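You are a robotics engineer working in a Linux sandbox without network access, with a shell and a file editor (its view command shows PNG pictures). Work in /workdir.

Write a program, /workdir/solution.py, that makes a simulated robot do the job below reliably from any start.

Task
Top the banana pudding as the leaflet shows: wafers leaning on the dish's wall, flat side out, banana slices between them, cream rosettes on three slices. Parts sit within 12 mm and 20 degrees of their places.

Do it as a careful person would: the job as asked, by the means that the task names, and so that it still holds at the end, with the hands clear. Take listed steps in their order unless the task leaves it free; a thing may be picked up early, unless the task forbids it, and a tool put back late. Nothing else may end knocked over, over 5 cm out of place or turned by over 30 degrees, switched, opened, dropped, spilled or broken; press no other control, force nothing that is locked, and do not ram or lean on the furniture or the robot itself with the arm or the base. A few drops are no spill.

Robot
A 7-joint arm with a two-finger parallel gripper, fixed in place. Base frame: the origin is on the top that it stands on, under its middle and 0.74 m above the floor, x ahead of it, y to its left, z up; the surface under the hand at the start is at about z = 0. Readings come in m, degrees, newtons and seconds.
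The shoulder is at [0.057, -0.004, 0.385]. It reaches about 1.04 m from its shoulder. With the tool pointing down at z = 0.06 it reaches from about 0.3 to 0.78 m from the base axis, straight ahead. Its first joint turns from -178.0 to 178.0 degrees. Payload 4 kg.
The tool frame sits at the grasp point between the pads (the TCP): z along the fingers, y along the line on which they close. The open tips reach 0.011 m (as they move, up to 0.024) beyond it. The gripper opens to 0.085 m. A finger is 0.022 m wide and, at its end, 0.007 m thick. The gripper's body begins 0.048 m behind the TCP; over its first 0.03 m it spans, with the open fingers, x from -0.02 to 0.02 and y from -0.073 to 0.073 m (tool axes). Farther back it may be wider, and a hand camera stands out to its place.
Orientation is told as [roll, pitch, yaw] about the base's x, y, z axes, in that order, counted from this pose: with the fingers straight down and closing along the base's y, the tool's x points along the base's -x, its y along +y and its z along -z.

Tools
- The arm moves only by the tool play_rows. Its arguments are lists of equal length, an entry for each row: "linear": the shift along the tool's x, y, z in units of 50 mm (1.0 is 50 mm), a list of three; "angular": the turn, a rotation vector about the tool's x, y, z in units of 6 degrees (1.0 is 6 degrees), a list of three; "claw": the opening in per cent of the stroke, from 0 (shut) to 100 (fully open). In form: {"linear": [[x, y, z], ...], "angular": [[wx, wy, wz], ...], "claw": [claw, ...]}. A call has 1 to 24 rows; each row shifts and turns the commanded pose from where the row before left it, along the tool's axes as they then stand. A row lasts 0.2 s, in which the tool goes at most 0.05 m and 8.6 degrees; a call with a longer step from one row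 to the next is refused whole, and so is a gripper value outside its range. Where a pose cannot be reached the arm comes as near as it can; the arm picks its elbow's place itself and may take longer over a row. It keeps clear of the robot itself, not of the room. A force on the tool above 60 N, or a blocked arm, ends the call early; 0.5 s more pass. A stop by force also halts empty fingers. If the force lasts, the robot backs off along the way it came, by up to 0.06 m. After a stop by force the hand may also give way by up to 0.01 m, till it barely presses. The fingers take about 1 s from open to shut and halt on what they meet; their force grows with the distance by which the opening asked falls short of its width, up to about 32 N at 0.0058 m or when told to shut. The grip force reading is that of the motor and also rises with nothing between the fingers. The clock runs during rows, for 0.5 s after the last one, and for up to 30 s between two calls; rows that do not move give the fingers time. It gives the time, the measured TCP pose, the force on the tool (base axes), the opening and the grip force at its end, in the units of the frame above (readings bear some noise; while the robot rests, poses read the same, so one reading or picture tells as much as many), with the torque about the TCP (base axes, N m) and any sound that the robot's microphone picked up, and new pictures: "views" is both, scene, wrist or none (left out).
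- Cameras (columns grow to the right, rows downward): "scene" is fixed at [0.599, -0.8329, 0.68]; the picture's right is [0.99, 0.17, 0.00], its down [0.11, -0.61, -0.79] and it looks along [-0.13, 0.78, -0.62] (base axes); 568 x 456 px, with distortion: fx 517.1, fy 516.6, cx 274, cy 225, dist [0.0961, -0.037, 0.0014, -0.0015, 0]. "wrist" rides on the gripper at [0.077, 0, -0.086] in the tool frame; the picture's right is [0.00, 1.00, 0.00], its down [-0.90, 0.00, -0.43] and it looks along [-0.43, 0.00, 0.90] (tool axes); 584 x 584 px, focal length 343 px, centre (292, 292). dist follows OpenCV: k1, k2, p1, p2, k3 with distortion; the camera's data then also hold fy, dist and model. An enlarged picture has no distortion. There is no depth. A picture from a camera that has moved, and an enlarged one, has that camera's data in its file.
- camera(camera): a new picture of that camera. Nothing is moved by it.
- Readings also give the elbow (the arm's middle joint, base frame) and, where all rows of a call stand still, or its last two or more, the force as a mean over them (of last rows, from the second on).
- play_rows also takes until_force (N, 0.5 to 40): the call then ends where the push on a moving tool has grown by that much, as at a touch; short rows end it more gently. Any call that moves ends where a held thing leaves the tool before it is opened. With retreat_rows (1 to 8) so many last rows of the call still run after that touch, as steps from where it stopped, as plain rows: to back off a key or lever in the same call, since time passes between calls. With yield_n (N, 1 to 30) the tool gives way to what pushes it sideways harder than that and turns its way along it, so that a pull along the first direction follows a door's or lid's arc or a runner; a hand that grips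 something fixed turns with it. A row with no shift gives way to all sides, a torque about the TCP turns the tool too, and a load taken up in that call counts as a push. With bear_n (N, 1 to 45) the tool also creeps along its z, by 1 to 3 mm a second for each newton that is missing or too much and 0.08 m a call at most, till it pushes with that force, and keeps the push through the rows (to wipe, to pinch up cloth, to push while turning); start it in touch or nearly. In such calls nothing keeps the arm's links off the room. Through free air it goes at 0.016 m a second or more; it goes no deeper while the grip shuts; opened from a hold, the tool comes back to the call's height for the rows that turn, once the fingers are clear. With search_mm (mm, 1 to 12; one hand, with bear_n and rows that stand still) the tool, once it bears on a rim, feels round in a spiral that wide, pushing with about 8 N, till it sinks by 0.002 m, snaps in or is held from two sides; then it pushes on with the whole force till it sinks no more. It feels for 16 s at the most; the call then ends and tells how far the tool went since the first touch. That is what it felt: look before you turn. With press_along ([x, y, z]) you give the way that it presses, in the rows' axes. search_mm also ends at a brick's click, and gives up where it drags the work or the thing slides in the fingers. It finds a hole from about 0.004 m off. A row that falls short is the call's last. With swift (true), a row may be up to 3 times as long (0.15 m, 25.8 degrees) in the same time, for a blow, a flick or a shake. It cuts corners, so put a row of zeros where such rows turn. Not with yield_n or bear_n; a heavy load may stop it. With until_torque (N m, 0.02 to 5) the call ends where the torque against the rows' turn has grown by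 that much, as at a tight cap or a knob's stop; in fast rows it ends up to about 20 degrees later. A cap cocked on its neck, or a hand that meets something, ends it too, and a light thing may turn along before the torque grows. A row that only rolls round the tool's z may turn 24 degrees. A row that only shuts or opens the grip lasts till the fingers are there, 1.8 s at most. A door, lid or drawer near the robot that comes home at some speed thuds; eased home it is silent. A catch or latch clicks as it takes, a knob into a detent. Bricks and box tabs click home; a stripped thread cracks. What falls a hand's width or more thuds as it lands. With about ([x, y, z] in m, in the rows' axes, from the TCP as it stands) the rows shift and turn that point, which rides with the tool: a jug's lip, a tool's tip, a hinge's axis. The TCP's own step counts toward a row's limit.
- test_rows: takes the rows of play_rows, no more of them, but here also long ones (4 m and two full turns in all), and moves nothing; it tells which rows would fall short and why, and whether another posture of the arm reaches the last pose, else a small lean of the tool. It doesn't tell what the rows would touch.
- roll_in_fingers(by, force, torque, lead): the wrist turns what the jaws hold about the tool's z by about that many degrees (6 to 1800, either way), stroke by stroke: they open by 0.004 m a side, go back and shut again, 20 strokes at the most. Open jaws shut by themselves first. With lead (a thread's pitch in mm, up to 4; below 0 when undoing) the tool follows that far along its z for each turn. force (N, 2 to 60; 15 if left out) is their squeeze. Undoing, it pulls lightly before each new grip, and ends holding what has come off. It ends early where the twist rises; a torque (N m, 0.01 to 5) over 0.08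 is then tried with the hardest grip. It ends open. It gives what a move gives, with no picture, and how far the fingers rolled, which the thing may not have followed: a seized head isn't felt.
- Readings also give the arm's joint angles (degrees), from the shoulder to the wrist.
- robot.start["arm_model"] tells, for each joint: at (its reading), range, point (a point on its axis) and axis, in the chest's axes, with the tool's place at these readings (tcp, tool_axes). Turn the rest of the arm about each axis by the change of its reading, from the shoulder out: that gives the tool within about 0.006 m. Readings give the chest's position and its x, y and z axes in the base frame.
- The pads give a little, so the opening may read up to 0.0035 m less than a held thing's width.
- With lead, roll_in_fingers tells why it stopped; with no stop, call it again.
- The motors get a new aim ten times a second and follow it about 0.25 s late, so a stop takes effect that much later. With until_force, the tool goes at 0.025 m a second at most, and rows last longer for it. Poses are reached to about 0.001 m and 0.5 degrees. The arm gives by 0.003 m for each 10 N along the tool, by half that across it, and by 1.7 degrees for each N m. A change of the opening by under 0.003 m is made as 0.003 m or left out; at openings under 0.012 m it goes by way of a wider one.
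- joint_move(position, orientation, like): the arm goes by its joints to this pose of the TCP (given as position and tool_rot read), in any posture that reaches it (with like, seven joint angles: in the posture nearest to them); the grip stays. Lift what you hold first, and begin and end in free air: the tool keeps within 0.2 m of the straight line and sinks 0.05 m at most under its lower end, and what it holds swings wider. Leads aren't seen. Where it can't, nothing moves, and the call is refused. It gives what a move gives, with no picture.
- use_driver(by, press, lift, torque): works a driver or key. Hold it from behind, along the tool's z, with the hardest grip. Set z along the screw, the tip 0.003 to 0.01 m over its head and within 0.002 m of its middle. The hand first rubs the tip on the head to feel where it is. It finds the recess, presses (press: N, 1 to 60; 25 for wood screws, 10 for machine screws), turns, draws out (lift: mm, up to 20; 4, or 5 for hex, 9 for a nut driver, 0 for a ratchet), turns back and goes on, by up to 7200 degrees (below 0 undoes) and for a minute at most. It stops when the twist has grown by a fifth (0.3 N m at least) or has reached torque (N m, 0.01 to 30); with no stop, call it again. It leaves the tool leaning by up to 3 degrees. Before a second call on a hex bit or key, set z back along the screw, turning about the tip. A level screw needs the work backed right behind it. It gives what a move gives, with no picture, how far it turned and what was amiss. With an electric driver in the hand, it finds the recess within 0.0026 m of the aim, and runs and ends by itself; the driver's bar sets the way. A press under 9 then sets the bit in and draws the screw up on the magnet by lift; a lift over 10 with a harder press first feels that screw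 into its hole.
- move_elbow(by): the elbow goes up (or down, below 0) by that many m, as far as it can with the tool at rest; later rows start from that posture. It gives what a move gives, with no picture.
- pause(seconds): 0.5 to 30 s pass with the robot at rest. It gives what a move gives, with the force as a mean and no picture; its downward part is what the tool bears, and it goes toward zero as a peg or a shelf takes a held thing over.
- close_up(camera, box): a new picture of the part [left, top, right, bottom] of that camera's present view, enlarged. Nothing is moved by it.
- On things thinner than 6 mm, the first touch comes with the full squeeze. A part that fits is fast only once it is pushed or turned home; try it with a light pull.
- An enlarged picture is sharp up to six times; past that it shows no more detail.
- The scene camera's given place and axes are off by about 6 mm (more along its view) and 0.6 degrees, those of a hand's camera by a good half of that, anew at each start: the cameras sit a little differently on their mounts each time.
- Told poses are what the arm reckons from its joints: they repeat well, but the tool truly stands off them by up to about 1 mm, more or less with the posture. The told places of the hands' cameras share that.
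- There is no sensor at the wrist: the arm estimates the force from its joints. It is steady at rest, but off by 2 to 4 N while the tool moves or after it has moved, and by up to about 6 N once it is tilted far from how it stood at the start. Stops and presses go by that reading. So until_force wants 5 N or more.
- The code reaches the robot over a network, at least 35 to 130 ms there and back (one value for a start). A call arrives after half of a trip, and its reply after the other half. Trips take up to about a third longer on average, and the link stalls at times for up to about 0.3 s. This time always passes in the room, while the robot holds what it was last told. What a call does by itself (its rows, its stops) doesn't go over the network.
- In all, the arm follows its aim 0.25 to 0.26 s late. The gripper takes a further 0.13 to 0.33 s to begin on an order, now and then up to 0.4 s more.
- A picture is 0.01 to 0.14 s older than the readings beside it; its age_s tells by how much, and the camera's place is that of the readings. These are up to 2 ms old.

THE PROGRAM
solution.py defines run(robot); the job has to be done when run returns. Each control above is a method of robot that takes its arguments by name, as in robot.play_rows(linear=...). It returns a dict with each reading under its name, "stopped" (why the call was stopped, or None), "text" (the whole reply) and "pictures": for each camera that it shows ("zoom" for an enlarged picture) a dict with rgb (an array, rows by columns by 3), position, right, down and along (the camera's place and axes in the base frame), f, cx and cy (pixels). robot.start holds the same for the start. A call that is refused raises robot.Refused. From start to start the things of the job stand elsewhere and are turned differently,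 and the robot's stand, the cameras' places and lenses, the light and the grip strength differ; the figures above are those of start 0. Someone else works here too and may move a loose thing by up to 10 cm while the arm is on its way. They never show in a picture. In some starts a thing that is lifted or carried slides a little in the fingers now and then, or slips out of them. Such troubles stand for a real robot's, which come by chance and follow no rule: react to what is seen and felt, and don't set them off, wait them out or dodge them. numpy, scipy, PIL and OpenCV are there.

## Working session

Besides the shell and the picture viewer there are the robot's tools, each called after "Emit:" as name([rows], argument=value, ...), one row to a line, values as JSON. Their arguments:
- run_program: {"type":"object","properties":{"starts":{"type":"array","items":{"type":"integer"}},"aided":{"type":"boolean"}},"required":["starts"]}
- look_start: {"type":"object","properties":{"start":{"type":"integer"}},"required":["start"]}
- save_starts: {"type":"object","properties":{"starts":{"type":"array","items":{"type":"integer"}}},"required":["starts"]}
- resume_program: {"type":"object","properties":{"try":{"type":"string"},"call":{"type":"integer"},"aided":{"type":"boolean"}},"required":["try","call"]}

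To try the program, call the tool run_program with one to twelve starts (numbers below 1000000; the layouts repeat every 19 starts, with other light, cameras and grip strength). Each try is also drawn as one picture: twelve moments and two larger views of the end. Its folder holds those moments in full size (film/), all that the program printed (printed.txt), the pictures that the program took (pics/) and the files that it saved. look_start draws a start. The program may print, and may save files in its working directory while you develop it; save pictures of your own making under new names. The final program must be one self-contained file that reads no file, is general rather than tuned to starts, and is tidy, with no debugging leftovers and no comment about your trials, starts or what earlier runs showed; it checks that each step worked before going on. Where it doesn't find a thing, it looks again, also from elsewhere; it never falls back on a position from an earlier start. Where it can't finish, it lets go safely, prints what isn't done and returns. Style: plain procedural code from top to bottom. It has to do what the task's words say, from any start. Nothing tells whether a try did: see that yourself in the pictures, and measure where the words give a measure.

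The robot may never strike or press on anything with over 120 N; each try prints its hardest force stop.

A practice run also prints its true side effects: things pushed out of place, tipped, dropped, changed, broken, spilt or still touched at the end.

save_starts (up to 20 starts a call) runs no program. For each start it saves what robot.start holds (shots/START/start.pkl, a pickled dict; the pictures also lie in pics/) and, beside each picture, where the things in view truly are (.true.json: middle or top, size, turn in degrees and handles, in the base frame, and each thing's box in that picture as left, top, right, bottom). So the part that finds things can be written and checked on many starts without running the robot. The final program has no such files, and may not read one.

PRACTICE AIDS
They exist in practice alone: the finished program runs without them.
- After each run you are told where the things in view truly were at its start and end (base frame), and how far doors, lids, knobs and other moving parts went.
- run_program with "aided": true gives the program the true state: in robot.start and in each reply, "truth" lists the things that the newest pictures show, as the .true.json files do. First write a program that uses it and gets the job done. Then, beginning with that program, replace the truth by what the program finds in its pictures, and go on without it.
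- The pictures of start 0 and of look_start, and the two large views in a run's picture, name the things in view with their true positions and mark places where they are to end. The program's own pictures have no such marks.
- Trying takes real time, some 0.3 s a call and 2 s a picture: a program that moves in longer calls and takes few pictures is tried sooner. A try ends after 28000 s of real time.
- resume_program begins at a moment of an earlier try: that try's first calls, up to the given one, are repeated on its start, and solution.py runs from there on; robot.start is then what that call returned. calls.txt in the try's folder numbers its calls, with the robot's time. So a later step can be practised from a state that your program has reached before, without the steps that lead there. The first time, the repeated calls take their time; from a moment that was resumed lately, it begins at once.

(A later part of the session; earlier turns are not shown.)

```bash
cd /workdir && cat src/a_base.py src/b_motion.py
```

```text
"""Top a banana pudding as its leaflet shows.

Over and over: look at the dish, take the first place of the leaflet that is still empty, find a
part for it, grip it gently, and set it down there. Lengths are in m and angles in degrees.
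The dish's frame has u along the dish, v across it and away from the robot, and z as the base frame.
"""

import cv2
import numpy as np
from scipy.optimize import least_squares
from scipy.spatial.transform import Rotation

X, Y, UP = np.eye(3)

# The things of the job.
TABLE_Z, BOARD_Z, PUDDING_Z, RIM_Z = 0.0, 0.016, 0.046, 0.065
WALL_FOOT_V, WALL_LEAN = 0.0616, 27.0
LEAFLET_FOOT_V, LEAFLET_LEAN = 0.17, 36.0
BOARD_COLOUR = {"warm": -0.485, "red": -0.255}
PROFILES_MM = {  # radius and height of each part's outline, from its flat side up
    "wafer": [(17.8, 0), (18.6, 2), (17.8, 4.7), (15, 7.2), (10, 9), (5, 9.8), (0, 10)],
    "slice": [(14.4, 0), (14.9, 1), (15.1, 9.5), (14, 11)],
    "rosette": [(11, 0), (13, 4), (12.6, 9), (7, 17), (0, 24)],
}
WIDEST_BELOW_CENTRE = {"wafer": 0.003, "slice": 0.0, "rosette": 0.0055}
SAME_PART = 0.014

# The leaflet's places in its order: kind, u, and side of the dish.
PLACES = (
    [("wafer", u, side) for side in (1, -1) for u in (0.05, 0.0, -0.05)]
    + [("slice", u, side) for u in (-0.05, 0.0, 0.05) for side in (1, -1)]
    + [("rosette", -0.05, 1), ("rosette", 0.0, -1), ("rosette", 0.05, 1)]
)
ROW_V = 0.022
CLOSE_ENOUGH, STRAIGHT_ENOUGH = 0.009, 15.0
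MOST_TRIES, MOST_TRIES_AT_ONE_SPOT = 8, 4

# Where to look for parts, as u and v: the board's two ends, and views that overlap all over it.
BOARD_ENDS = [(-0.25, 0), (0.25, 0)]
SEARCH_SPOTS = [(u, v) for u in (-0.42, -0.27, -0.12, 0.12, 0.27, 0.42) for v in (-0.13, 0.1)]

# The arm and the hand.
SHOULDER, REACH, OWN_STAND = np.array([0.057, -0.004, 0.385]), (0.285, 0.705), 0.24
WRIST_TO_TCP, TCP_TO_TIP, PAD_HALF_WIDTH, FULL_OPENING = 0.3095, 0.024, 0.011, 0.085
CAMERA = np.array([0.077, 0, -0.086])
TOOL_AT_ZERO = np.diag([-1.0, 1.0, -1.0])
TRAVEL_Z, INSPECTION_Z, OVERVIEW_Z, HOVER = 0.145, 0.21, 0.36, 0.04
TILTS, MOST_ELBOW_SWING = range(-30, 61, 10), 40
# Boxes round the hand, as two corners in tool axes. A finger's y counts from the face of its pad.
FINGER_BOXES = np.array([[(-11, 0, 18), (11, 7.5, 24)], [(-11, 0, -14), (11, 15, 18)],
                         [(-20, 0, -48), (20, 30, -14)]]) / 1000
HAND_BOXES = np.array([[(-20, -73, -78), (20, 73, -48)], [(-45, -73, -250), (45, 73, -78)],
                       [(45, -25, -130), (110, 25, -70)]]) / 1000

# For each way to grip: the opening to come in with, the first opening to ask for (under a
# millimetre less than a fragile part's width), and the grip force in N that shows a hold.
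GRIPS = {
    ("wafer", "faces"): (0.020, 0.00855, 1.5),
    ("wafer", "rim"): (0.047, 0.0362, 0.9),
    ("slice", "rim"): (0.041, 0.02905, 0.5),
    ("rosette", "rim"): (0.037, 0.0220, 2.0),
}
NO_TOUCH, LET_GO = 0.2, 0.0073


# ---------------------------------------------------------------- geometry

def turn(axis, degrees):
    return Rotation.from_rotvec(np.radians(degrees) * np.asarray(axis, float)).as_matrix()


def unit(vector):
    return vector / np.linalg.norm(vector)


def wrap(degrees):
    return (degrees + 180) % 360 - 180


def angle_between(a, b):
    return np.degrees(np.arccos(np.clip(unit(a) @ unit(b), -1, 1)))


def heading_of(vector):
    return np.degrees(np.arctan2(vector[1], vector[0]))


def turn_onto(a, b):
    """The smallest rotation that takes direction a to direction b."""
    return Rotation.align_vectors([b], [a])[0].as_matrix()


def hand_axes(heading, tilt=0.0):
    """Tool axes with the camera's side toward the heading and the fingers tilted that way."""
    return turn(UP, heading) @ turn(Y, -tilt) @ np.diag([1.0, -1.0, -1.0])


def pose(reading):
    """Place and axes of the tool."""
    axes = Rotation.from_euler("xyz", reading["tool_rot"], degrees=True).as_matrix() @ TOOL_AT_ZERO
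    return np.array(reading["position"], float), axes


def from_dish(dish, local):
    return np.asarray(local, float) @ turn(UP, dish[2]).T + [dish[0], dish[1], 0.0]


def to_dish(dish, points):
    return (np.asarray(points, float) - [dish[0], dish[1], 0.0]) @ turn(UP, dish[2])


def rounded_outline(half_u, half_v, radius, z):
    """Points and outward normals round a level rectangle with round corners."""
    points, normals = [], []
    for quarter in range(4):
        a, b = (half_u, half_v) if quarter % 2 == 0 else (half_v, half_u)
        side = [(np.array([a, t, z]), X) for t in np.linspace(radius - b, b - radius, 30)]
        corner = [([a - radius, b - radius, z] + radius * turn(UP, t) @ X, turn(UP, t) @ X) for t in range(11, 80, 17)]
        for point, normal in side + corner:
            points.append(turn(UP, 90 * quarter) @ point)
            normals.append(turn(UP, 90 * quarter) @ normal)
    return np.array(points), np.array(normals)


def lathe(profile_mm):
    """Points on a round part, about its middle and with its axis along z."""
    around = np.radians(np.arange(0, 360, 10))
    points = np.array([[r * np.cos(a), r * np.sin(a), z] for r, z in profile_mm for a in around]) / 1000
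    return points - UP * points[:, 2].max() / 2


RIM, RIM_NORMALS = rounded_outline(0.1, 0.075, 0.0182, RIM_Z)
DISH = np.concatenate([rounded_outline(0.1 - inset, 0.075 - inset, 0.0182 - inset / 2, z)[0] for inset, z in
                       [(0, RIM_Z), (0.004, RIM_Z), (0.0087, 0.0555), (0.0134, PUDDING_Z), (0.014, 0.035)]])
AROUND_DISH = rounded_outline(0.135, 0.11, 0.03, BOARD_Z)[0]
SLOT = rounded_outline(0.008, 0.023, 0.002, 0.029)[0][::3]
SHAPES = {kind: lathe(profile) for kind, profile in PROFILES_MM.items()}
COMPASS = np.array([(turn(UP, a) @ X)[:2] for a in range(0, 360, 15)])


def body(kind, centre, axis):
    """Points on a part that stands at this centre with this axis."""
    across = unit(np.cross(axis, X if abs(axis[0]) < 0.7 else Y))
    return centre + SHAPES[kind] @ np.array([across, np.cross(axis, across), axis])


def slice_under(place):
    return "slice", place[1], place[2]


def place_pose(dish, place):
    """Centre and axis of a part in its place; a wafer's axis points out of its dome."""
    kind, u, side = place
    if kind != "wafer":
        return from_dish(dish, [u, side * ROW_V, PUDDING_Z + (0.0055 if kind == "slice" else 0.023)]), UP
    up_the_wall = turn(X, -side * WALL_LEAN) @ UP
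    inward = turn(X, -side * WALL_LEAN) @ Y * -side
    centre = [u, side * WALL_FOOT_V, PUDDING_Z] + 0.0185 * up_the_wall + 0.005 * inward
    return from_dish(dish, centre), turn(UP, dish[2]) @ inward


# ---------------------------------------------------------------- moving

def play(job, linear, angular, **options):
    claw = [100 * job["opening"] / FULL_OPENING] * len(linear)
    job["reading"] = job["robot"].play_rows(linear=linear, angular=angular, claw=claw, **options)
    return job["reading"]


def jaws(job, opening):
    job["opening"] = opening
    return play(job, [[0, 0, 0]], [[0, 0, 0]])


def grip_force(job):
    return np.mean([jaws(job, job["opening"])["grasp_force"] for _ in range(4)])


def is_at(job, position, axes, within):
    here, now = pose(job["reading"])
    return np.linalg.norm(position - here) < within and Rotation.from_matrix(now.T @ axes).magnitude() < 0.005 + 8 * within


def move(job, position, axes, step=0.04, within=0.003, **options):
    """Go straight to a pose. False if the hand meets something or doesn't get there."""
    for _ in range(5):
        here, now = pose(job["reading"])
        shift, twist = position - here, Rotation.from_matrix(now.T @ axes).as_rotvec()
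        rows = int(max(np.linalg.norm(shift) / step, np.degrees(np.linalg.norm(twist)) / 8)) + 1
        linear = [(shift @ now @ Rotation.from_rotvec(twist * row / rows).as_matrix() / rows / 0.05).tolist()
                  for row in range(min(rows, 23))]
        angular = [(np.degrees(twist) / rows / 6).tolist()] * len(linear)
        stopped = play(job, linear + [[0, 0, 0]], angular + [[0, 0, 0]], **options)["stopped"]
        if is_at(job, position, axes, within):
            return True
        # A part that only slides in the fingers also stops the call, so the hold is checked by sight.
        if stopped and "left the tool" not in stopped:
            return False
    return is_at(job, position, axes, within + 0.002)


def creep(job, position, axes, within):
    """Go the last bit of the way, slowly and ready to stop at a touch."""
    return move(job, position, axes, step=0.005, within=within, until_force=8)


def raised(position):
    return np.array([position[0], position[1], max(position[2], TRAVEL_Z)])


def rise(job):
    here, axes = pose(job["reading"])
    return here[2] > TRAVEL_Z - 0.004 or move(job, raised(here), axes, step=0.02)


def wrist_turn(position, axes):
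    """About how far the last joint stands from the middle of its range at this pose."""
    return wrap(heading_of(axes[:, 1]) + 90 - heading_of(position - SHOULDER))


def reachable(position, axes):
    spans = [np.linalg.norm(p - WRIST_TO_TCP * axes[:, 2] - SHOULDER) for p in (position, raised(position))]
    bent_back = -axes[:2, 2] @ unit((position - SHOULDER)[:2])
    return (REACH[0] < min(spans) and max(spans) < REACH[1] and np.linalg.norm(position[:2]) > OWN_STAND
            and bent_back < 0.65 and abs(wrist_turn(position, axes)) < 150)


def travel(job, position, axes, within=0.003):
    """Go to a pose by way of the travel height, turning the wrist the way round that it can turn."""
    if not rise(job):
        return False
    if abs(wrist_turn(position, axes) - wrist_turn(*pose(job["reading"]))) > 140:
        middle = from_dish(job["dish"], [0, 0, TRAVEL_Z])
        move(job, middle, hand_axes(heading_of(middle - SHOULDER)))
    if position[2] < TRAVEL_Z and not move(job, raised(position), axes):
        return False
    return move(job, position, axes, within=within)


def go_overhead(job, x, y, heading):
    """Go high over a spot with the elbow up and the wrist near the middle of its range."""
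    here, axes = pose(job["reading"])
    move(job, np.array([here[0], here[1], OVERVIEW_Z]), axes)
    position, axes = np.array([x, y, OVERVIEW_Z]), hand_axes(heading)
    try:
        job["reading"] = job["robot"].joint_move(
            position=position.tolist(),
            orientation=Rotation.from_matrix(axes @ TOOL_AT_ZERO).as_euler("xyz", degrees=True).tolist(),
            like=[heading_of(position - SHOULDER), 30, 0, 80, 0, 70, wrist_turn(position, axes)])
    except job["robot"].Refused:
        move(job, position, axes)
```

```bash
cd /workdir && cat src/c_vision.py
```

```text
# ---------------------------------------------------------------- pictures

def make_view(picture, cast=(0.0, 0.0)):
    """A picture with its camera, and its colours as ratios that light and shade leave alone."""
    rgb = np.asarray(picture["rgb"], np.float32)
    f, cx, cy = picture["f"], picture["cx"], picture["cy"]
    if picture.get("dist") is not None:
        lens = np.array([[f, 0, cx], [0, picture.get("fy", f), cy], [0, 0, 1]], float)
        plain = np.array([[f, 0, cx], [0, f, cy], [0, 0, 1]], float)
        rgb = cv2.undistort(rgb, lens, np.array(picture["dist"], float), None, plain)
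    smooth = cv2.GaussianBlur(rgb, (0, 0), 0.8)
    # The camera flattens highlights, which makes sunlit things pale; the second term undoes that.
    level = np.log(smooth + 4) + 0.2 * (smooth / 255) ** 6
    return {
        "rgb": rgb,
        "warm": level[..., 0] - level[..., 2] - np.float32(cast[0]),
        "red": level[..., 0] - level[..., 1] - np.float32(cast[1]),
        "light": smooth.mean(axis=2),
        "place": np.array(picture["position"], float),
        "axes": np.array([picture["right"], picture["down"], picture["along"]], float).T,
        "f": float(f),
        "centre": np.array([cx, cy], float),
    }


def remount(view, mount):
    """The view with its camera shifted and turned by the error of its mount."""
    return dict(view, place=view["place"] + view["axes"] @ mount[:3],
                axes=view["axes"] @ Rotation.from_rotvec(mount[3:]).as_matrix())


def with_hand(view, reading):
    """The view with the pixels at which the finger tips and the palm begin to hide things."""
    here, axes = pose(reading)
    half = reading["gripper_width"] / 2 - 0.001
    tip = TCP_TO_TIP - 0.013 * (reading["gripper_width"] / FULL_OPENING) ** 3
    corners = [[PAD_HALF_WIDTH, -half, tip], [PAD_HALF_WIDTH, half, tip], [0.025, 0, -0.045]]
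    return dict(view, hand=project(view, here + corners @ axes.T))


def look(job):
    picture = job["robot"].camera(camera="wrist")["pictures"]["wrist"]
    return with_hand(remount(make_view(picture, job["cast"]), job["mount"]), job["reading"])


def project(view, points):
    local = (points - view["place"]) @ view["axes"]
    return view["f"] * local[..., :2] / np.maximum(local[..., 2:], 1e-3) + view["centre"]


def on_plane(view, pixels, z):
    flat = (np.asarray(pixels, float) - view["centre"]) / view["f"]
    rays = flat @ view["axes"][:, :2].T + view["axes"][:, 2]
    return view["place"] + rays * (z - view["place"][2]) / np.minimum(rays[..., 2:], -1e-3)


def pixel_size(view, point):
    return (point - view["place"]) @ view["axes"][:, 2] / view["f"]


def in_sight(view, pixels):
    column, row = pixels[..., 0], pixels[..., 1]
    left, right, palm = view["hand"]
    hidden = (row > palm[1]) | ((row > left[1] - 3) & ((column < left[0]) | (column > right[0])))
    return ~hidden & (column > 2) & (column < view["warm"].shape[1] - 3) & (row > 2)


def sample(image, pixels):
    grid = pixels.astype(np.float32).reshape(len(pixels), -1, 2)
    values = cv2.remap(image, grid[..., 0], grid[..., 1], cv2.INTER_LINEAR, borderMode=cv2.BORDER_REPLICATE)
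    return values.reshape(pixels.shape[:-1] + image.shape[2:])


def blobs(mask, least_area):
    mask = cv2.morphologyEx(mask.astype(np.uint8), cv2.MORPH_OPEN, np.ones((3, 3), np.uint8))
    outlines, family = cv2.findContours(mask, cv2.RETR_CCOMP, cv2.CHAIN_APPROX_NONE)
    return [outline[:, 0] for i, outline in enumerate(outlines)
            if family[0, i, 3] < 0 and cv2.contourArea(outline) >= least_area]


def filled(view, outline):
    return cv2.fillPoly(np.zeros(view["warm"].shape, np.uint8), [outline], 1) > 0


# ---------------------------------------------------------------- seeing the dish

def spot_dish(view):
    """Rough x, y and heading of the dish: a yellow oblong of its size with blue board round it."""
    best, best_score = None, 0.4
    for level in (0.33, 0.2, 0.46):
        yellow = (view["warm"] > level) & (view["red"] < 0.35 * view["warm"]) & (view["light"] > 50)
        for outline in blobs(yellow, 500):
            flat_mm = 1000 * on_plane(view, outline, PUDDING_Z)[:, :2]
            (x, y), (length, width), heading = cv2.minAreaRect(flat_mm.astype(np.float32))
            if length < width:
                length, width, heading = width, length, heading + 90
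            if turn(UP, heading)[:2, 1] @ [x, y] < 0:
                heading += 180
            dish = np.array([x / 1000, y / 1000, wrap(heading)])
            blue = np.mean(sample(view["warm"], project(view, from_dish(dish, AROUND_DISH))) < -0.1)
            score = blue - (abs(length - 168) / 60) ** 2 - (abs(width - 117) / 60) ** 2
            if score > best_score:
                best, best_score = dish, score
    return best


def colour_cast(view, dish):
    """By how much the board round the dish shows warmer and redder than it is."""
    pixels = project(view, from_dish(dish, AROUND_DISH))
    pixels = pixels[in_sight(view, pixels)]
    return np.array([np.median(sample(view[name], pixels)) - usual for name, usual in BOARD_COLOUR.items()])


def rim_edges(view, dish, reach):
    """Where white turns to blue within reach pixels of the rim: which points, where, and which way."""
    pixels = project(view, from_dish(dish, RIM))
    along = project(view, from_dish(dish, RIM + 0.001 * np.cross(UP, RIM_NORMALS))) - pixels
    outward = np.c_[-along[:, 1], along[:, 0]] / np.linalg.norm(along, axis=1, keepdims=True)
    steps = np.arange(-reach - 3, reach + 3.1, 0.5)
    grid = pixels[:, None] + outward[:, None] * steps[:, None]
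    level, warm = sample(view["rgb"][..., 0], grid), sample(view["warm"], grid)
    drop = level[:, 4:-8] - level[:, 8:-4]
    rim_like = (warm[:, 12:] < -0.15) & (warm[:, :-12] > -0.15) & (warm[:, :-12] < 0.6) & (level[:, :-12] > 70)
    rows, peak = np.arange(len(RIM)), np.argmax(drop * rim_like, axis=1).clip(2, drop.shape[1] - 3)
    near = peak[:, None] + np.arange(-2, 3)
    weight = np.maximum(drop[rows[:, None], near] - 0.5 * drop[rows, peak][:, None], 1e-6)
    found = pixels + outward * ((steps[near + 6] * weight).sum(axis=1) / weight.sum(axis=1))[:, None]
    good = rim_like[rows, peak] & (drop[rows, peak] > 15) & in_sight(view, found)
    return good, found[good], outward[good]


def rim_misfit(values, views, edges):
    """Pixels between the seen rim and the dish at values[:3], with a mount error of values[3:] if given."""
    rim = from_dish(values[:3], RIM)
    views = [remount(view, values[3:]) for view in views] if len(values) > 3 else views
    return np.concatenate([((project(view, rim[good]) - found) * outward).sum(axis=1)
                           for view, (good, found, outward) in zip(views, edges)])


def fit_rim(views, values, reaches):
    """Refine the dish's pose (and the camera's mount) on the rim; None if the rim isn't there."""
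    scale = np.array([0.001, 0.001, 0.3, 0.001, 0.001, 0.001, 0.003, 0.003, 0.003])[:len(values)]
    for reach in reaches:
        edges = [rim_edges(remount(view, values[3:]) if len(values) > 3 else view, values[:3], reach) for view in views]
        if min(good.sum() for good, _, _ in edges) < 25:
            return None
        values = least_squares(rim_misfit, values, args=(views, edges), loss="soft_l1",
                               f_scale=reach / 10, x_scale=scale).x
    for view, edge in zip(views, edges):
        on_rim = RIM_NORMALS[edge[0]][np.abs(rim_misfit(values, [view], [edge])) < reaches[-1] / 2]
        if len(on_rim) < 0.6 * edge[0].sum() or (np.abs(on_rim[:, :2]).sum(axis=0) < 8).any():
            return None
    return values


# ---------------------------------------------------------------- seeing the parts

def part_masks(view, kind):
    warm, red, light = view["warm"], view["red"], view["light"]
    if kind == "wafer":
        return [(warm > 0.7) & (red > level) for level in (0.28, 0.36)]
    if kind == "slice":
        return [(warm > level) & (light > 25) for level in (0.1, 0.35)]
    on_board = [(warm > level) & (light > 35) for level in (-0.15, -0.03)]
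    in_dish = [(warm < level) & (light > 35) for level in (0.3, 0.4)]
    return on_board + in_dish


def colour_kind(view, where):
    warm, red = np.median(view["warm"][where]), np.median(view["red"][where])
    return "wafer" if red > 0.3 else "slice" if warm > 0.28 else "rosette" if warm > -0.15 else None


def could_be(kind, colour):
    """Glare can make a slice as pale as a rosette."""
    return colour == kind or (kind, colour) == ("slice", "rosette")


def floor_under(job, view, pixel):
    """Height of what a part seen at this pixel rests on."""
    u, v, _ = to_dish(job["dish"], on_plane(view, pixel, RIM_Z))
    if abs(u) < 0.098 and abs(v) < 0.078:
        return PUDDING_Z
    around = on_plane(view, pixel, BOARD_Z) + 0.034 * np.c_[COMPASS, np.zeros(len(COMPASS))]
    return BOARD_Z if np.mean(sample(view["warm"], project(view, around)) < -0.1) > 0.3 else TABLE_Z


def part_outlines(job, view, kind):
    """Outlines of a part's colour and size in front of the leaflet, each with its floor, spot and colour."""
    found = []
    for mask in part_masks(view, kind):
        for outline in blobs(mask, 120):
            if not in_sight(view, outline).all():
                continue
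            floor = floor_under(job, view, outline.mean(axis=0))
            spot = on_plane(view, outline.mean(axis=0), floor + 0.012)
            width = 2 * cv2.minEnclosingCircle(outline)[1] * pixel_size(view, spot)
            u, v, _ = to_dish(job["bench"], spot)
            if not (0.7 < width / (2 * SHAPES[kind][:, 0].max()) < 1.6 and abs(u) < 0.5 and -0.3 < v < LEAFLET_FOOT_V):
                continue
            inside = filled(view, outline)
            colour = colour_kind(view, inside)
            if not could_be(kind, colour):
                continue
            if kind == "wafer" and floor != PUDDING_Z:
                # The dark gap of a slot glows in the wafer's colour.
                lit = inside & (view["light"] > 0.5 * np.median(view["light"][inside]))
                outline = np.concatenate(blobs(lit, 10) or [outline])
            found.append((outline, floor, spot, colour))
    return found


def outline_misfit(view, outline, points):
    """By how many mm the picture of these points reaches beyond the outline, all round."""
    beyond = (project(view, points) @ COMPASS.T).max(axis=0) - (outline @ COMPASS.T).max(axis=0) - 0.3
    return 1000 * beyond * pixel_size(view, points.mean(axis=0))


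def fit_outline(sightings, kind, pose_of, guess):
    """Fit pose_of(values), a centre and an axis, to (view, outline) pairs."""
    def misfit(values):
        points = body(kind, *pose_of(values))
        return np.concatenate([outline_misfit(view, outline, points) for view, outline in sightings])

    fit = least_squares(misfit, guess, loss="soft_l1", f_scale=0.5, diff_step=None, max_nfev=25, xtol=1e-3)
    centre, axis = pose_of(fit.x)
    return {"kind": kind, "centre": centre, "axis": axis, "misfit": np.sqrt(np.mean(fit.fun ** 2))}


def fit_resting(view, outline, kind, spot, floor, heading, tilt, free):
    """Fit a part that rests on the floor; free is how many of x, y, heading and tilt may change."""
    def pose_of(values):
        x, y, turned, tilted = np.r_[values, np.zeros(4 - free)]
        axis = turn(UP, heading + 3 * turned) @ turn(Y, tilt + 3 * tilted) @ UP
        height = -body(kind, 0.0, axis)[:, 2].min()
        return np.array([spot[0] + x / 1000, spot[1] + y / 1000, floor + height]), axis

    return dict(fit_outline([(view, outline)], kind, pose_of, np.zeros(free)), floor=floor)


def fit_as_usual(job, view, outline, kind, spot, floor):
    """Fit a part as it usually stands: flat, upright, in a slot or against a long wall."""
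    if kind != "wafer":
        on_slice = kind == "rosette" and floor == PUDDING_Z
        return fit_resting(view, outline, kind, spot, floor + 0.011 * on_slice, 0, 0, 2)
    if floor == PUDDING_Z:
        inward = job["dish"][2] - 90 * np.sign(to_dish(job["dish"], spot)[1])
        return fit_resting(view, outline, kind, spot, floor, inward, 90 - WALL_LEAN, 4)
    flat = on_plane(view, outline, spot[2])
    across = heading_of(np.linalg.svd(flat[:, :2] - flat[:, :2].mean(axis=0), full_matrices=False)[2][1])
    # A slot holds its wafer square to the board, which is known better than the outline shows it.
    askew = wrap(4 * (across - job["bench"][2])) / 4
    across, free = (across - askew, 2) if abs(askew) < 15 else (across, 3)
    fits = [fit_resting(view, outline, kind, spot, floor, across + flip, 90, free) for flip in (0, 180)]
    return min(fits, key=lambda part: part["misfit"])


def slice_faces(view, middle, axes, half_mm):
    """Centres of round edges of a slice's size on the plane through middle along axes[:, :2]."""
    i, j = np.meshgrid(np.arange(-half_mm[0], half_mm[0] + 1), np.arange(-half_mm[1], half_mm[1] + 1))
    plane = middle + np.dstack([i, j]) @ axes[:, :2].T / 1000
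    level = cv2.GaussianBlur(np.log(sample(view["rgb"][..., 2], project(view, plane)) + 8), (0, 0), 0.7)
    slope = (cv2.Sobel(level, -1, 1, 0) + 1j * cv2.Sobel(level, -1, 0, 1)) / 8
    edge = (slope / (np.abs(slope) + 0.015)) ** 2
    offset = np.arange(-17, 18) + 1j * np.arange(-17, 18)[:, None]
    band = np.exp(-0.5 * ((np.abs(offset) - 14.6) / 0.7) ** 2)
    ring = band / band.sum() * np.exp(2j * np.angle(offset))
    score = cv2.filter2D(edge.real.copy(), -1, ring.real.copy()) + cv2.filter2D(edge.imag.copy(), -1, ring.imag.copy())
    peaks = (score > 0.52) & (score == cv2.dilate(score, np.ones((25, 25), np.uint8)))
    faces = []
    for row, column in zip(*np.nonzero(peaks[17:-17, 17:-17])):
        window = np.s_[row + 16:row + 19, column + 16:column + 19]
        weight = score[window] - score[window].min()
        faces.append((plane[window] * weight[..., None]).sum(axis=(0, 1)) / weight.sum())
    return faces


def find_parts(job, view):
    """All parts in the view. One that doesn't stand as usual is marked as fallen, with a rough centre."""
    parts = []
    axes = turn(UP, job["dish"][2])
    for face in slice_faces(view, from_dish(job["dish"], [0, 0, PUDDING_Z + 0.0105]), axes, (95, 70)):
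        column, row = np.maximum(project(view, face).astype(int), 10)
        if in_sight(view, np.array([column, row])):
            if could_be("slice", colour_kind(view, np.s_[row - 10:row + 11, column - 10:column + 11])):
                parts.append({"kind": "slice", "centre": face - 0.005 * UP, "axis": UP, "floor": PUDDING_Z, "misfit": 0.0})
    for kind in SHAPES:
        for outline, floor, spot, colour in part_outlines(job, view, kind):
            part = fit_as_usual(job, view, outline, kind, spot, floor)
            if colour == kind or part["misfit"] < 0.7:
                parts.append(dict(part, centre=spot) if part["misfit"] > 3 else part)
    return distinct([dict(part, fallen=part["misfit"] > 1.3) for part in sorted(parts, key=lambda part: part["misfit"])])


def distinct(parts):
    """The first of each group of sightings that are one and the same part."""
    kept = []
    for part in parts:
        if all(np.linalg.norm(part["centre"] - other["centre"]) > SAME_PART for other in kept):
            kept.append(part)
    return kept
```

```bash
cd /workdir && cat src/d_plan.py src/e_steps.py
```

```text
# ---------------------------------------------------------------- choosing how to hold a part

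def obstacles(job, but, place):
    """Points on the dish, the leaflet, the wafers' slots and all parts but the one bound for this place."""
    u, up = np.meshgrid(np.arange(-0.26, 0.27, 0.02), np.arange(0, 0.34, 0.02))
    leaflet = np.outer(u, X) + np.outer(up, turn(X, -LEAFLET_LEAN) @ UP) + LEAFLET_FOOT_V * Y
    points = [from_dish(job["dish"], DISH), from_dish(job["bench"], leaflet)]
    points += [from_dish(slot, SLOT) for slot in job["slots"]]
    points += [body(part["kind"], part["centre"], part["axis"])[::2] for part in job["parts"] if part is not but]
    unseen = job["laid"] - {place, *job["filled"]}
    if but["floor"] < PUDDING_Z:
        points += [body(other[0], *place_pose(job["dish"], other))[::2] for other in unseen]
    return np.concatenate(points)


def clearance(position, axes, opening, points):
    """The least gap between these points and the hand as it comes down to a pose."""
    local = np.concatenate([(points - position - height * UP) @ axes for height in (0, 0.015, 0.03)])
    local[:, 1] = np.abs(local[:, 1])
    boxes = np.concatenate([FINGER_BOXES + opening / 2 * Y, HAND_BOXES])
    return min(np.maximum(low - local, local - high).max(axis=1).min() for low, high in boxes)


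def best_first(job, poses, opening, points):
    """The poses that the hand can take. Roomy ones with an upright hand that needs little turning come first."""
    heading, scored = heading_of(pose(job["reading"])[1][:, 1]), []
    for position, axes in poses:
        if axes[2, 2] > -0.45 or axes[2, 0] < -0.51 or abs(axes[2, 1]) > 0.55 or not reachable(position, axes):
            continue
        gap = clearance(position, axes, opening, points[np.linalg.norm(points - position, axis=1) < 0.25])
        if gap > 0.0005:
            effort = angle_between(axes[:, 2], -UP) + 0.1 * abs(wrap(heading_of(axes[:, 1]) - heading))
            scored.append((effort + 6000 * max(0, 0.005 - gap), position, axes))
    return [(position, axes) for _, position, axes in sorted(scored, key=lambda entry: entry[0])]


def grip_of(part):
    return part["kind"], "faces" if part["kind"] == "wafer" and abs(part["axis"][2]) < 0.7 else "rim"


def grip_poses(job, part):
    """Poses of the hand that take a standing wafer by the top of its faces, and all else by the rim."""
    centre, axis, poses = part["centre"], part["axis"], []
    if grip_of(part)[1] == "faces":
        down = unit(axis * axis[2] - UP)
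        for across in (axis, -axis):
            for tilt in TILTS:
                axes = np.c_[np.cross(across, down), across, down] @ turn(Y, tilt)
                poses.append((centre - 0.0305 * axes[:, 2] - 0.0004 * axis, axes))
        return poses
    widest = centre - WIDEST_BELOW_CENTRE[part["kind"]] * axis
    level = abs(axis[2]) > 0.95
    for heading in job["dish"][2] + np.arange(0, 360, 15) if level else heading_of(axis) + np.array([0, 180]):
        for tilt in TILTS:
            # The pads' lowest corner goes just over the floor, and just past the part's widest line.
            axes, lower = hand_axes(heading, tilt), 1 if tilt < 0 else -1
            past = min(PAD_HALF_WIDTH * np.cos(np.radians(tilt)), 0.002 / max(np.tan(np.radians(abs(tilt))), 0.01))
            corner = widest + lower * past * turn(UP, heading) @ X
            corner[2] = max(part["floor"] + 0.0013, widest[2] - 0.009)
            poses.append((corner - axes @ [lower * PAD_HALF_WIDTH, 0, TCP_TO_TIP], axes))
    return poses


def release_poses(part, grip, centre, axis):
    """Poses of the hand that bring a part, taken at the pose grip, to this centre and axis."""
    if part["kind"] == "slice" and part["axis"] @ axis < 0:
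        axis = -axis
    changes = [turn(axis, spin) @ turn_onto(part["axis"], axis) for spin in range(0, 360, 5)]
    return [(centre + change @ (grip[0] - part["centre"]), change @ grip[1]) for change in changes]


def aim_for(job, place):
    """Centre and axis at which a part is let go: just clear of what is to bear it."""
    centre, axis = place_pose(job["dish"], place)
    if place[0] == "wafer":
        return centre + 0.0015 * unit(UP - axis * axis[2]) + 0.0011 * axis, axis
    if place[0] == "rosette" and slice_under(place) in job["filled"]:
        centre[:2] = job["filled"][slice_under(place)]["centre"][:2]
    return centre + 0.0025 * UP, axis


def plan_release(job, part, grip, place):
    poses = release_poses(part, grip, *aim_for(job, place))
    choices = best_first(job, poses, GRIPS[grip_of(part)][1] + LET_GO, obstacles(job, part, place))
    return choices[0] if choices else None


def plan_grip(job, part, place):
    """The best pose at which to take the part so that it can be set into its place, or None."""
    for grip in best_first(job, grip_poses(job, part), GRIPS[grip_of(part)][0], obstacles(job, part, place)):
        if plan_release(job, part, grip, place):
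            return grip
    return None


# ---------------------------------------------------------------- finding the dish and the parts

def search_for_dish(job):
    """Rough poses of the dish: where it last stood, from the fixed camera, then from the hand's over the table."""
    yield job["dish"]
    picture = job["robot"].camera(camera="scene")["pictures"]["scene"]
    yield spot_dish(make_view(picture))
    for bearing in (0, 35, -35, 70, -70):
        go_overhead(job, *(0.5 * turn(UP, bearing) @ X)[:2], bearing)
        yield spot_dish(look(job))


def look_at_dish(job, turned=0, u=0.0, z=INSPECTION_Z):
    travel(job, from_dish(job["dish"], [u, 0, z]), hand_axes(job["dish"][2] + turned))
    return look(job)


def set_dish(job, dish):
    """Note where the dish stands; the parts in it have moved with it."""
    for part in job["parts"]:
        if part["floor"] >= PUDDING_Z:
            part["centre"] = from_dish(dish, to_dish(job["dish"], part["centre"]))
            part["axis"] = turn(UP, dish[2] - job["dish"][2]) @ part["axis"]
    job["dish"] = dish


def find_dish(job):
    for rough in search_for_dish(job):
        if rough is None:
            continue
        go_overhead(job, *rough)
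        if rough is not job["dish"]:
            rough = spot_dish(look(job))
        if rough is None:
            continue
        set_dish(job, rough)
        view = look_at_dish(job)
        if job["bench"] is None:
            job["cast"] = np.clip(job["cast"] + colour_cast(view, rough), -0.3, 0.3)
        dish = fit_rim([look(job)], rough, (24, 14))
        if dish is not None:
            set_dish(job, dish)
            return
    raise RuntimeError("the dish is not to be seen")


def follow_dish(job, view):
    """Check the dish's pose in a view. False if it has been moved so far that it had to be found anew."""
    dish = fit_rim([view], job["dish"], (12, 6, 3))
    if dish is None:
        find_dish(job)
    else:
        set_dish(job, dish)
    return dish is not None


def calibrate(job):
    """Find the dish, and from four views of it the error of the hand camera's mount."""
    for _ in range(3):
        find_dish(job)
        views = [look_at_dish(job, turned) for turned in (80, -80)]
        views += [look_at_dish(job, 0, u, TRAVEL_Z) for u in (-0.12, 0.02)]
        values = fit_rim(views, np.r_[job["dish"], np.zeros(6)], (16, 8, 4, 3))
        if values is not None:
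            job["dish"] = job["bench"] = values[:3]
            job["mount"] = values[3:]
            return
    raise RuntimeError("the views of the dish don't agree")


def sits_in(job, part, place):
    centre, axis = place_pose(job["dish"], place)
    return (part["kind"] == place[0] and not part["fallen"] and np.linalg.norm(part["centre"] - centre) < CLOSE_ENOUGH
            and angle_between(part["axis"], axis) < STRAIGHT_ENOUGH)


def believable(job, part):
    """Sunlit slices and bits of wall look like rosettes, so one counts in the dish only where it can have got to."""
    return (part["kind"] != "rosette" or part["floor"] < PUDDING_Z or "rosette" in job["astray"]
            or any(sits_in(job, part, place) for place in job["laid"]))


def note_parts(job, view):
    """Update the list of parts from a view, and return those that it shows."""
    seen = [part for part in find_parts(job, view) if believable(job, part)]
    hidden = [part for part in job["parts"]
              if not in_sight(view, project(view, body(part["kind"], part["centre"], part["axis"]))).all()]
    job["parts"] = distinct(seen + hidden)
    for part in seen:
        if grip_of(part)[1] == "faces" and part["floor"] == BOARD_Z and not part["fallen"]:
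            others = [slot for slot in job["slots"] if np.linalg.norm(slot[:2] - part["centre"][:2]) > 0.02]
            job["slots"] = others + [np.r_[part["centre"][:2], heading_of(part["axis"])]]
    return seen


def inspect_dish(job, expected):
    """See which places are filled, from more sides if one of the expected ones seems empty."""
    before, filled, seen = job["filled"], {}, []
    jaws(job, FULL_OPENING)
    if abs(job["reading"]["joint angles"][2]) > MOST_ELBOW_SWING:
        go_overhead(job, *job["dish"])
    for turned in (0, 60, -60):
        view = look_at_dish(job, turned)
        if not follow_dish(job, view):
            view = look_at_dish(job, turned)
        seen += note_parts(job, view)
        filled = {place: part for part in seen[::-1] for place in PLACES if sits_in(job, part, place)}
        covered = [slice_under(place) for place in job["laid"] if place[0] == "rosette"]
        filled = {place: before[place] for place in covered if place in before} | filled
        if all(place in filled for place in expected):
            break
        job["astray"] |= {place[0] for place in job["laid"] if place not in filled}
    job["filled"] = filled
    job["parts"] = distinct(job["parts"] + list(filled.values()))


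def look_at_spot(job, spot, distance, turned=0):
    """Look down on a spot so that it shows clear of the fingers; None if the arm can't."""
    for tilt in (10, 20, 0, 30, -10, 40, -20):
        axes = hand_axes(job["dish"][2] + turned, tilt)
        position = spot - axes @ (CAMERA + distance * turn(Y, -10) @ UP)
        if position[2] > TRAVEL_Z - 0.03 and reachable(position, axes) and travel(job, position, axes):
            return look(job)
    return None


def loose(job, kind):
    """The known parts of a kind that fill no place."""
    placed = [part["centre"] for part in job["filled"].values() if part["kind"] == kind]
    return [part for part in job["parts"] if part["kind"] == kind
            and all(np.linalg.norm(part["centre"] - centre) > SAME_PART for centre in placed)]


def choose_known_part(job, parts, place):
    """Of these parts, the nearest to the place's row that can be brought there."""
    target = to_dish(job["dish"], place_pose(job["dish"], place)[0])
    for part in sorted(parts, key=lambda part: np.abs(to_dish(job["dish"], part["centre"]) - target) @ [0.3, 1, 0]):
        tried = sum(np.linalg.norm(part["centre"] - centre) < SAME_PART for centre in job["tried"])
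        if tried < MOST_TRIES_AT_ONE_SPOT and not part["fallen"] and plan_grip(job, part, place):
            return part
    return None


def choose_part(job, place):
    """A part for the place: a stray in the dish, or else one on the board or round it."""
    known = loose(job, place[0])
    part = choose_known_part(job, [part for part in known if part["floor"] >= PUDDING_Z], place)
    last_seen = ([part["centre"] for part in known if not part["fallen"]] + job["tried"][::-1] + [SHOULDER])[0]
    for spots in (BOARD_ENDS, SEARCH_SPOTS):
        spots = from_dish(job["bench"], [(u, v, BOARD_Z) for u, v in spots])
        for spot in sorted(spots, key=lambda spot: np.linalg.norm(spot - last_seen)):
            if part:
                return part
            view = look_at_spot(job, spot, 0.3)
            if view:
                note_parts(job, view)
                part = choose_known_part(job, loose(job, place[0]), place)
    return part


# ---------------------------------------------------------------- handling a part

def along_pads(axes):
    """The way up in which the fingers slide past a part without pushing it."""
    return unit(UP - axes[:, 1] * axes[2, 1])


def see_again(job, part):
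    """The part as a new picture shows it, or None if it isn't there."""
    same = [other for other in note_parts(job, look(job)) if other["kind"] == part["kind"] and not other["fallen"]
            and np.linalg.norm(other["centre"] - part["centre"]) < SAME_PART]
    return same[0] if same else None


def close_in(job, part, place):
    """Hover over the part until a close look confirms the grip. Returns the part and that grip, or None."""
    for looks in range(4):
        grip = plan_grip(job, part, place)
        if grip is None:
            return None
        hover = grip[0] + HOVER * along_pads(grip[1])
        if looks and is_at(job, hover, grip[1], 0.008):
            return (part, grip) if move(job, hover, grip[1], within=0.001) else None
        rise(job)
        jaws(job, GRIPS[grip_of(part)][0])
        part = see_again(job, part) if travel(job, hover, grip[1]) else None
        if part is None:
            return None
    return None


def shows_between_fingers(job, part):
    view = look(job)
    column, row = project(view, part["centre"]).astype(int)
    return could_be(part["kind"], colour_kind(view, np.s_[row - 12:row + 13, column - 4:column + 5]))


def squeeze(job, part):
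    """Close on the part, a hair further at each try, until the grip force shows a gentle hold."""
    _, ask, needed = GRIPS[grip_of(part)]
    touched = False
    for tries in range(14):
        jaws(job, ask)
        force = grip_force(job)
        if force > needed * (1 if tries < 5 else 0.7):
            return True
        # The jaws follow small changes badly, so each try begins from a wider opening.
        jaws(job, ask + 0.006 + 0.0003 * (tries % 4))
        touched = touched or force > NO_TOUCH
        if not touched and tries == 1 and not shows_between_fingers(job, part):
            return False
        ask -= 0.00005 if touched or tries < 3 else 0.00015
    return False


def let_go(job, part):
    """Open the fingers a little and draw them up off the part."""
    jaws(job, GRIPS[grip_of(part)][1] + LET_GO)
    job["held"] = None
    here, axes = pose(job["reading"])
    move(job, here + HOVER * along_pads(axes), axes, step=0.015)
    rise(job)


def still_held(job):
    """Whether the part is in the fingers: by the grip force or, in doubt, by sight against the board."""
    if job["reading"]["grasp_force"] > 2 * NO_TOUCH or grip_force(job) > 1.5 * NO_TOUCH:
        return True
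    part, grip = job["held"]
    travel(job, from_dish(job["dish"], [-0.12, 0, TRAVEL_Z]), hand_axes(job["dish"][2]))
    here, axes = pose(job["reading"])
    carried = dict(part, centre=here + axes @ grip[1].T @ (part["centre"] - grip[0]))
    if not shows_between_fingers(job, carried):
        job["held"] = None
        job["astray"].add(part["kind"])
    return job["held"] is not None


def approach_dish(job):
    """Stop over the near end of the dish to see that it still stands where it did."""
    for _ in range(3):
        dish = job["dish"]
        u = np.clip(to_dish(dish, pose(job["reading"])[0])[0], -0.12, 0.04)
        travel(job, from_dish(dish, [u, 0, TRAVEL_Z]), hand_axes(dish[2]))
        if follow_dish(job, look(job)) and np.linalg.norm(job["dish"][:2] - dish[:2]) < 0.01:
            return
    raise RuntimeError("the dish can't be approached")


def set_down(job, release):
    """Lower the held part to a pose of the hand and let go, unless it is lost or meets something well before."""
    position, axes = release
    above = position + 0.025 * UP
    if not (travel(job, above, axes, within=0.0015) and still_held(job)):
        return False
    if is_at(job, above, axes, 0.004) or travel(job, above, axes, within=0.0015):
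        creep(job, position, axes, 0.001)
    if not is_at(job, position, axes, 0.006):
        return False
    let_go(job, job["held"][0])
    return True


def put_back(job):
    """If a part is still held, return it to where it was taken."""
    if job["held"]:
        position, axes = job["held"][1]
        set_down(job, (position + 0.001 * UP, axes))
    if job["held"]:
        let_go(job, job["held"][0])


def bring(job, part, place):
    """Take a part to its place, or as far as that goes well."""
    closed_in = close_in(job, part, place)
    if closed_in is None:
        return
    part, grip = closed_in
    if not (creep(job, *grip, 0.0005) and squeeze(job, part)):
        let_go(job, part)
        return
    job["held"] = part, grip
    job["parts"] = [other for other in job["parts"] if other is not part]
    if rise(job) and still_held(job):
        approach_dish(job)
        release = plan_release(job, part, grip, place)
        if release and set_down(job, release):
            job["laid"].add(place)
    put_back(job)


# ---------------------------------------------------------------- the job

def next_place(job, tries):
    """The first empty place of the leaflet, or None.

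    There are no parts to spare. So a place whose part was laid there but isn't seen now comes last of
    its kind: it gets another part only if one is left over.
    """
    places = [place for place in PLACES if place not in job["filled"] and tries[place] < MOST_TRIES
              and (place[0] != "rosette" or slice_under(place) in job["laid"] | set(job["filled"]))]
    return min(places, key=lambda place: (list(SHAPES).index(place[0]), place in job["laid"]), default=None)


def top_pudding(job):
    calibrate(job)
    tries = dict.fromkeys(PLACES, 0)
    inspect_dish(job, [])
    while place := next_place(job, tries):
        part = choose_part(job, place)
        tries[place] += 1 if part else MOST_TRIES // 2
        if part:
            job["tried"].append(part["centre"])
            bring(job, part, place)
        rise(job)
        inspect_dish(job, [place, *job["filled"]])


def run(robot):
    job = {
        "robot": robot, "reading": robot.start, "opening": FULL_OPENING, "held": None,
        "mount": np.zeros(6), "cast": np.zeros(2),  # errors of the hand's camera
        "dish": None, "bench": None,  # x, y and heading of the dish: now, and as it first stood on the board
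        "parts": [], "slots": [], "tried": [],
        "astray": set(),  # kinds of which a part was lost on the way or is missed in its place
        "laid": set(), "filled": {},  # places where a part was let go, and where one is seen to sit
    }
    try:
        top_pudding(job)
    except (RuntimeError, robot.Refused) as trouble:
        print("Stopped:", trouble)
        put_back(job)
        rise(job)
    for kind, u, side in PLACES:
        if (kind, u, side) not in job["filled"]:
            print(f"Not done: the {kind} at {1000 * u:+.0f} mm in the {'far' if side > 0 else 'near'} row.")
    if len(job["filled"]) == len(PLACES):
        print("The pudding is topped.")
```

```bash
cd /workdir && ls; ls tries 2>/dev/null | tail -8; d=$(find . -maxdepth 2 -type d -name "032_start136"); echo $d; ls $d; awk '$1>140 && $1<215' $d/out.txt | cut -c1-200 | head -80; cat dev/trace.py | head -120
```

```text
build.sh
dev
pics
runs
shots
solution.py
src
start0
tmp
./runs/032_start136
calls.txt
film
film.png
log.pkl
out.txt
pics
printed.txt
solution.py
 144.5 see_again: wafer[-180.1  -49.    34.6] ax[  0. 100.   0.] m0.35 -> wafer[-179.3  -49.6   34.6] ax[ -0. 100.   0.] m0.31 true-seen [-0.9  0.2 -0.6] tilt 90
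 145.7 close_in: ('wafer', 0.05, -1) [-179.3  -50.    65.1] h0 t0 l-0
 156.7 grip_force: 8.55 -> 9.2/0.80
 162.4 grip_force: 8.50 -> 9.2/1.57
 167.2 grip_force: 8.50 -> 8.0/0.05
 168.4 shows_between_fingers: False
 168.4 still_held: False 0.00
 178.8 inspect_dish: 3 filled; None; missing [('wafer', 0.05, -1)]
 186.3 see_again: wafer[-179.9  -49.3   34.6] ax[ -0. 100.   0.] m0.38 -> wafer[-179.3  -49.9   34.6] ax[ -0. 100.   0.] m0.41 true-seen [-0.2 -0.2 -0.6] tilt 90
 187.5 close_in: ('wafer', 0.05, -1) [-179.3  -50.3   65.1] h-0 t0 l-0
 198.7 grip_force: 8.55 -> 9.2/1.25
 204.1 grip_force: 8.50 -> 9.2/1.73
 205.8 still_held: True 2.00
 208.1 approach_dish: slide (-1,-0)
 211.0 still_held: True 1.70


# ======== development harness
import pickle, builtins, time as _time, traceback
np.set_printoptions(precision=1, suppress=True, linewidth=200)
_OUT = open("out.txt", "w"); _LOG = []; _J = {}
def say(*a): builtins.print(*a, file=_OUT, flush=True)
def _loc(p): return 1000 * to_dish(_J["job"]["bench"], p) if _J["job"]["bench"] is not None else 1000 * np.asarray(p)
def _tp(p): return p and "%s%s ax%s m%.2f" % (p["kind"], _loc(p["centre"]), np.round(100 * p["axis"] @ turn(UP, _J["job"]["bench"][2])), p["misfit"])
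def _pose(g): return g and "%s h%.0f t%.0f l%.0f" % (_loc(g[0]), wrap(heading_of(g[1][:, 1]) + 90 - _J["job"]["dish"][2]), np.degrees(np.arcsin(g[1][2, 0])), np.degrees(np.arcsin(g[1][2, 1])))
def _truth(p):
    T = [t for t in _J.get("truth") or [] if p["kind"] in t["name"]]
    if not T: return ""
    t = min(T, key=lambda t: np.linalg.norm(t["centre"] - p["centre"]))
    return "true-seen %s tilt %s" % (_loc(t["centre"]) - _loc(p["centre"]), t.get("tilt"))
def _wrap(name, show):
    f = globals()[name]
    def g(*a, **k):
        if a and isinstance(a[0], dict) and "robot" in a[0]: _J["job"] = a[0]
        r = f(*a, **k); s = show(r, *a, **k)
        if s: say("%6.1f %s: %s" % (_J["job"]["reading"]["time"], name, s))
        return r
    globals()[name] = g
def look(job):
    r = job["robot"].camera(camera="wrist"); c = r["pictures"]["wrist"]; _J["truth"] = r.get("truth")
    import sys as _s
    f = _s._getframe(1); tag = f.f_code.co_name + "<" + f.f_back.f_code.co_name
    _LOG.append(dict(tag="%.0f %s" % (r.get("time") or job["reading"]["time"], tag), truth=r.get("truth"), r={k: v for k, v in job["reading"].items() if k not in ("pictures", "truth", "text", "arm_model")},
                     job={k: job[k] for k in ("dish", "bench", "mount", "cast")}, cam={k: v for k, v in c.items() if k != "rgb"}, png=cv2.imencode(".png", c["rgb"][:, :, ::-1])[1]))
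    return with_hand(remount(make_view(c, job["cast"]), job["mount"]), job["reading"])
_wrap("play", lambda r, job, lin, ang, **k: (r["stopped"] or "thud" in r["text"] or "crack" in r["text"]) and "STOP %s F%s %s %s" % (str(r["stopped"])[:70], np.array(r["wrist_force"]), _pose(pose(r)) if job["dish"] is not None else "", [l[:80] for l in r["text"].split("\n") if "thud" in l or "crack" in l]))
_wrap("move", lambda r, job, p, a, **k: (not r) and "FAILED to %s at %s %s" % (_pose((p, a)), _pose(pose(job["reading"])), job["reading"]["joint angles"]))
_wrap("grip_force", lambda r, job: "%.2f -> %.1f/%.2f" % (1000 * job["opening"], 1000 * job["reading"]["gripper_width"], r))
_wrap("find_dish", lambda r, job: "%s" % (job["dish"] * [1000, 1000, 1]))
_wrap("calibrate", lambda r, job: "%s mount %s cast %s" % (job["dish"] * [1000, 1000, 1], 1000 * job["mount"], 100 * np.array(job["cast"])))
_wrap("follow_dish", lambda r, job, v: (not r or np.abs((job["dish"] - job["bench"]) * [1000, 1000, 2]).max() > 1.5) and "%s %s" % (r, (job["dish"] - job["bench"]) * [1000, 1000, 1]))
_wrap("see_again", lambda r, job, p: "%s -> %s %s" % (_tp(p), _tp(r), _truth(r or p)))
_wrap("plan_grip", lambda r, job, p, pl: r is None and "NONE for %s" % _tp(p))
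_wrap("close_in", lambda r, job, p, pl: "%s %s" % (pl, r and _pose(r[1])))
_wrap("squeeze", lambda r, job, p: not r and "FAILED")
_wrap("shows_between_fingers", lambda r, *a: "%s" % r)
def _slide(job):
    if not job["held"]: return ""
    part, grip = job["held"]
    p, R = pose(job["reading"]); T = [t for t in _J.get("truth") or [] if part["kind"] in t["name"] and np.linalg.norm(t["centre"] - p) < 0.06]
    return "(%.0f,%.0f)" % tuple((1000 * ((T[0]["centre"] - p) @ R - (part["centre"] - grip[0]) @ grip[1]))[[0, 2]]) if T else "(?)"
_wrap("approach_dish", lambda r, job: "slide %s" % _slide(job))
_wrap("still_held", lambda r, job: "%s %.2f" % (r, job["reading"]["grasp_force"]))
_wrap("set_down", lambda r, job, rel: "%s %s" % (job["held"] is None, _pose(rel)))
_wrap("go_overhead", lambda r, job, *a: "%s" % job["reading"]["joint angles"])
_wrap("inspect_dish", lambda r, job, e: "%d filled; %s; missing %s" % (len(job["filled"]), e and _tp(job["filled"].get(e[0])), [p for p in e if p not in job["filled"]]))
_run = run
def run(robot):
    try: _run(robot)
    except BaseException: say(traceback.format_exc()); raise
    finally: pickle.dump(_LOG, open("log.pkl", "wb"))
_plan_grip = plan_grip
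def plan_grip(job, part, place):
    r = _plan_grip(job, part, place)
    if r is None:
        _LOG.append(dict(_LOG[-1], tag="plan none", plan=({k: v for k, v in job.items() if k not in ("robot", "reading")}, {k: job["reading"][k] for k in ("position", "tool_rot")}, part, place)))
        _LOG[-1]["plan"] = pickle.loads(pickle.dumps(_LOG[-1]["plan"]))
    return r
```

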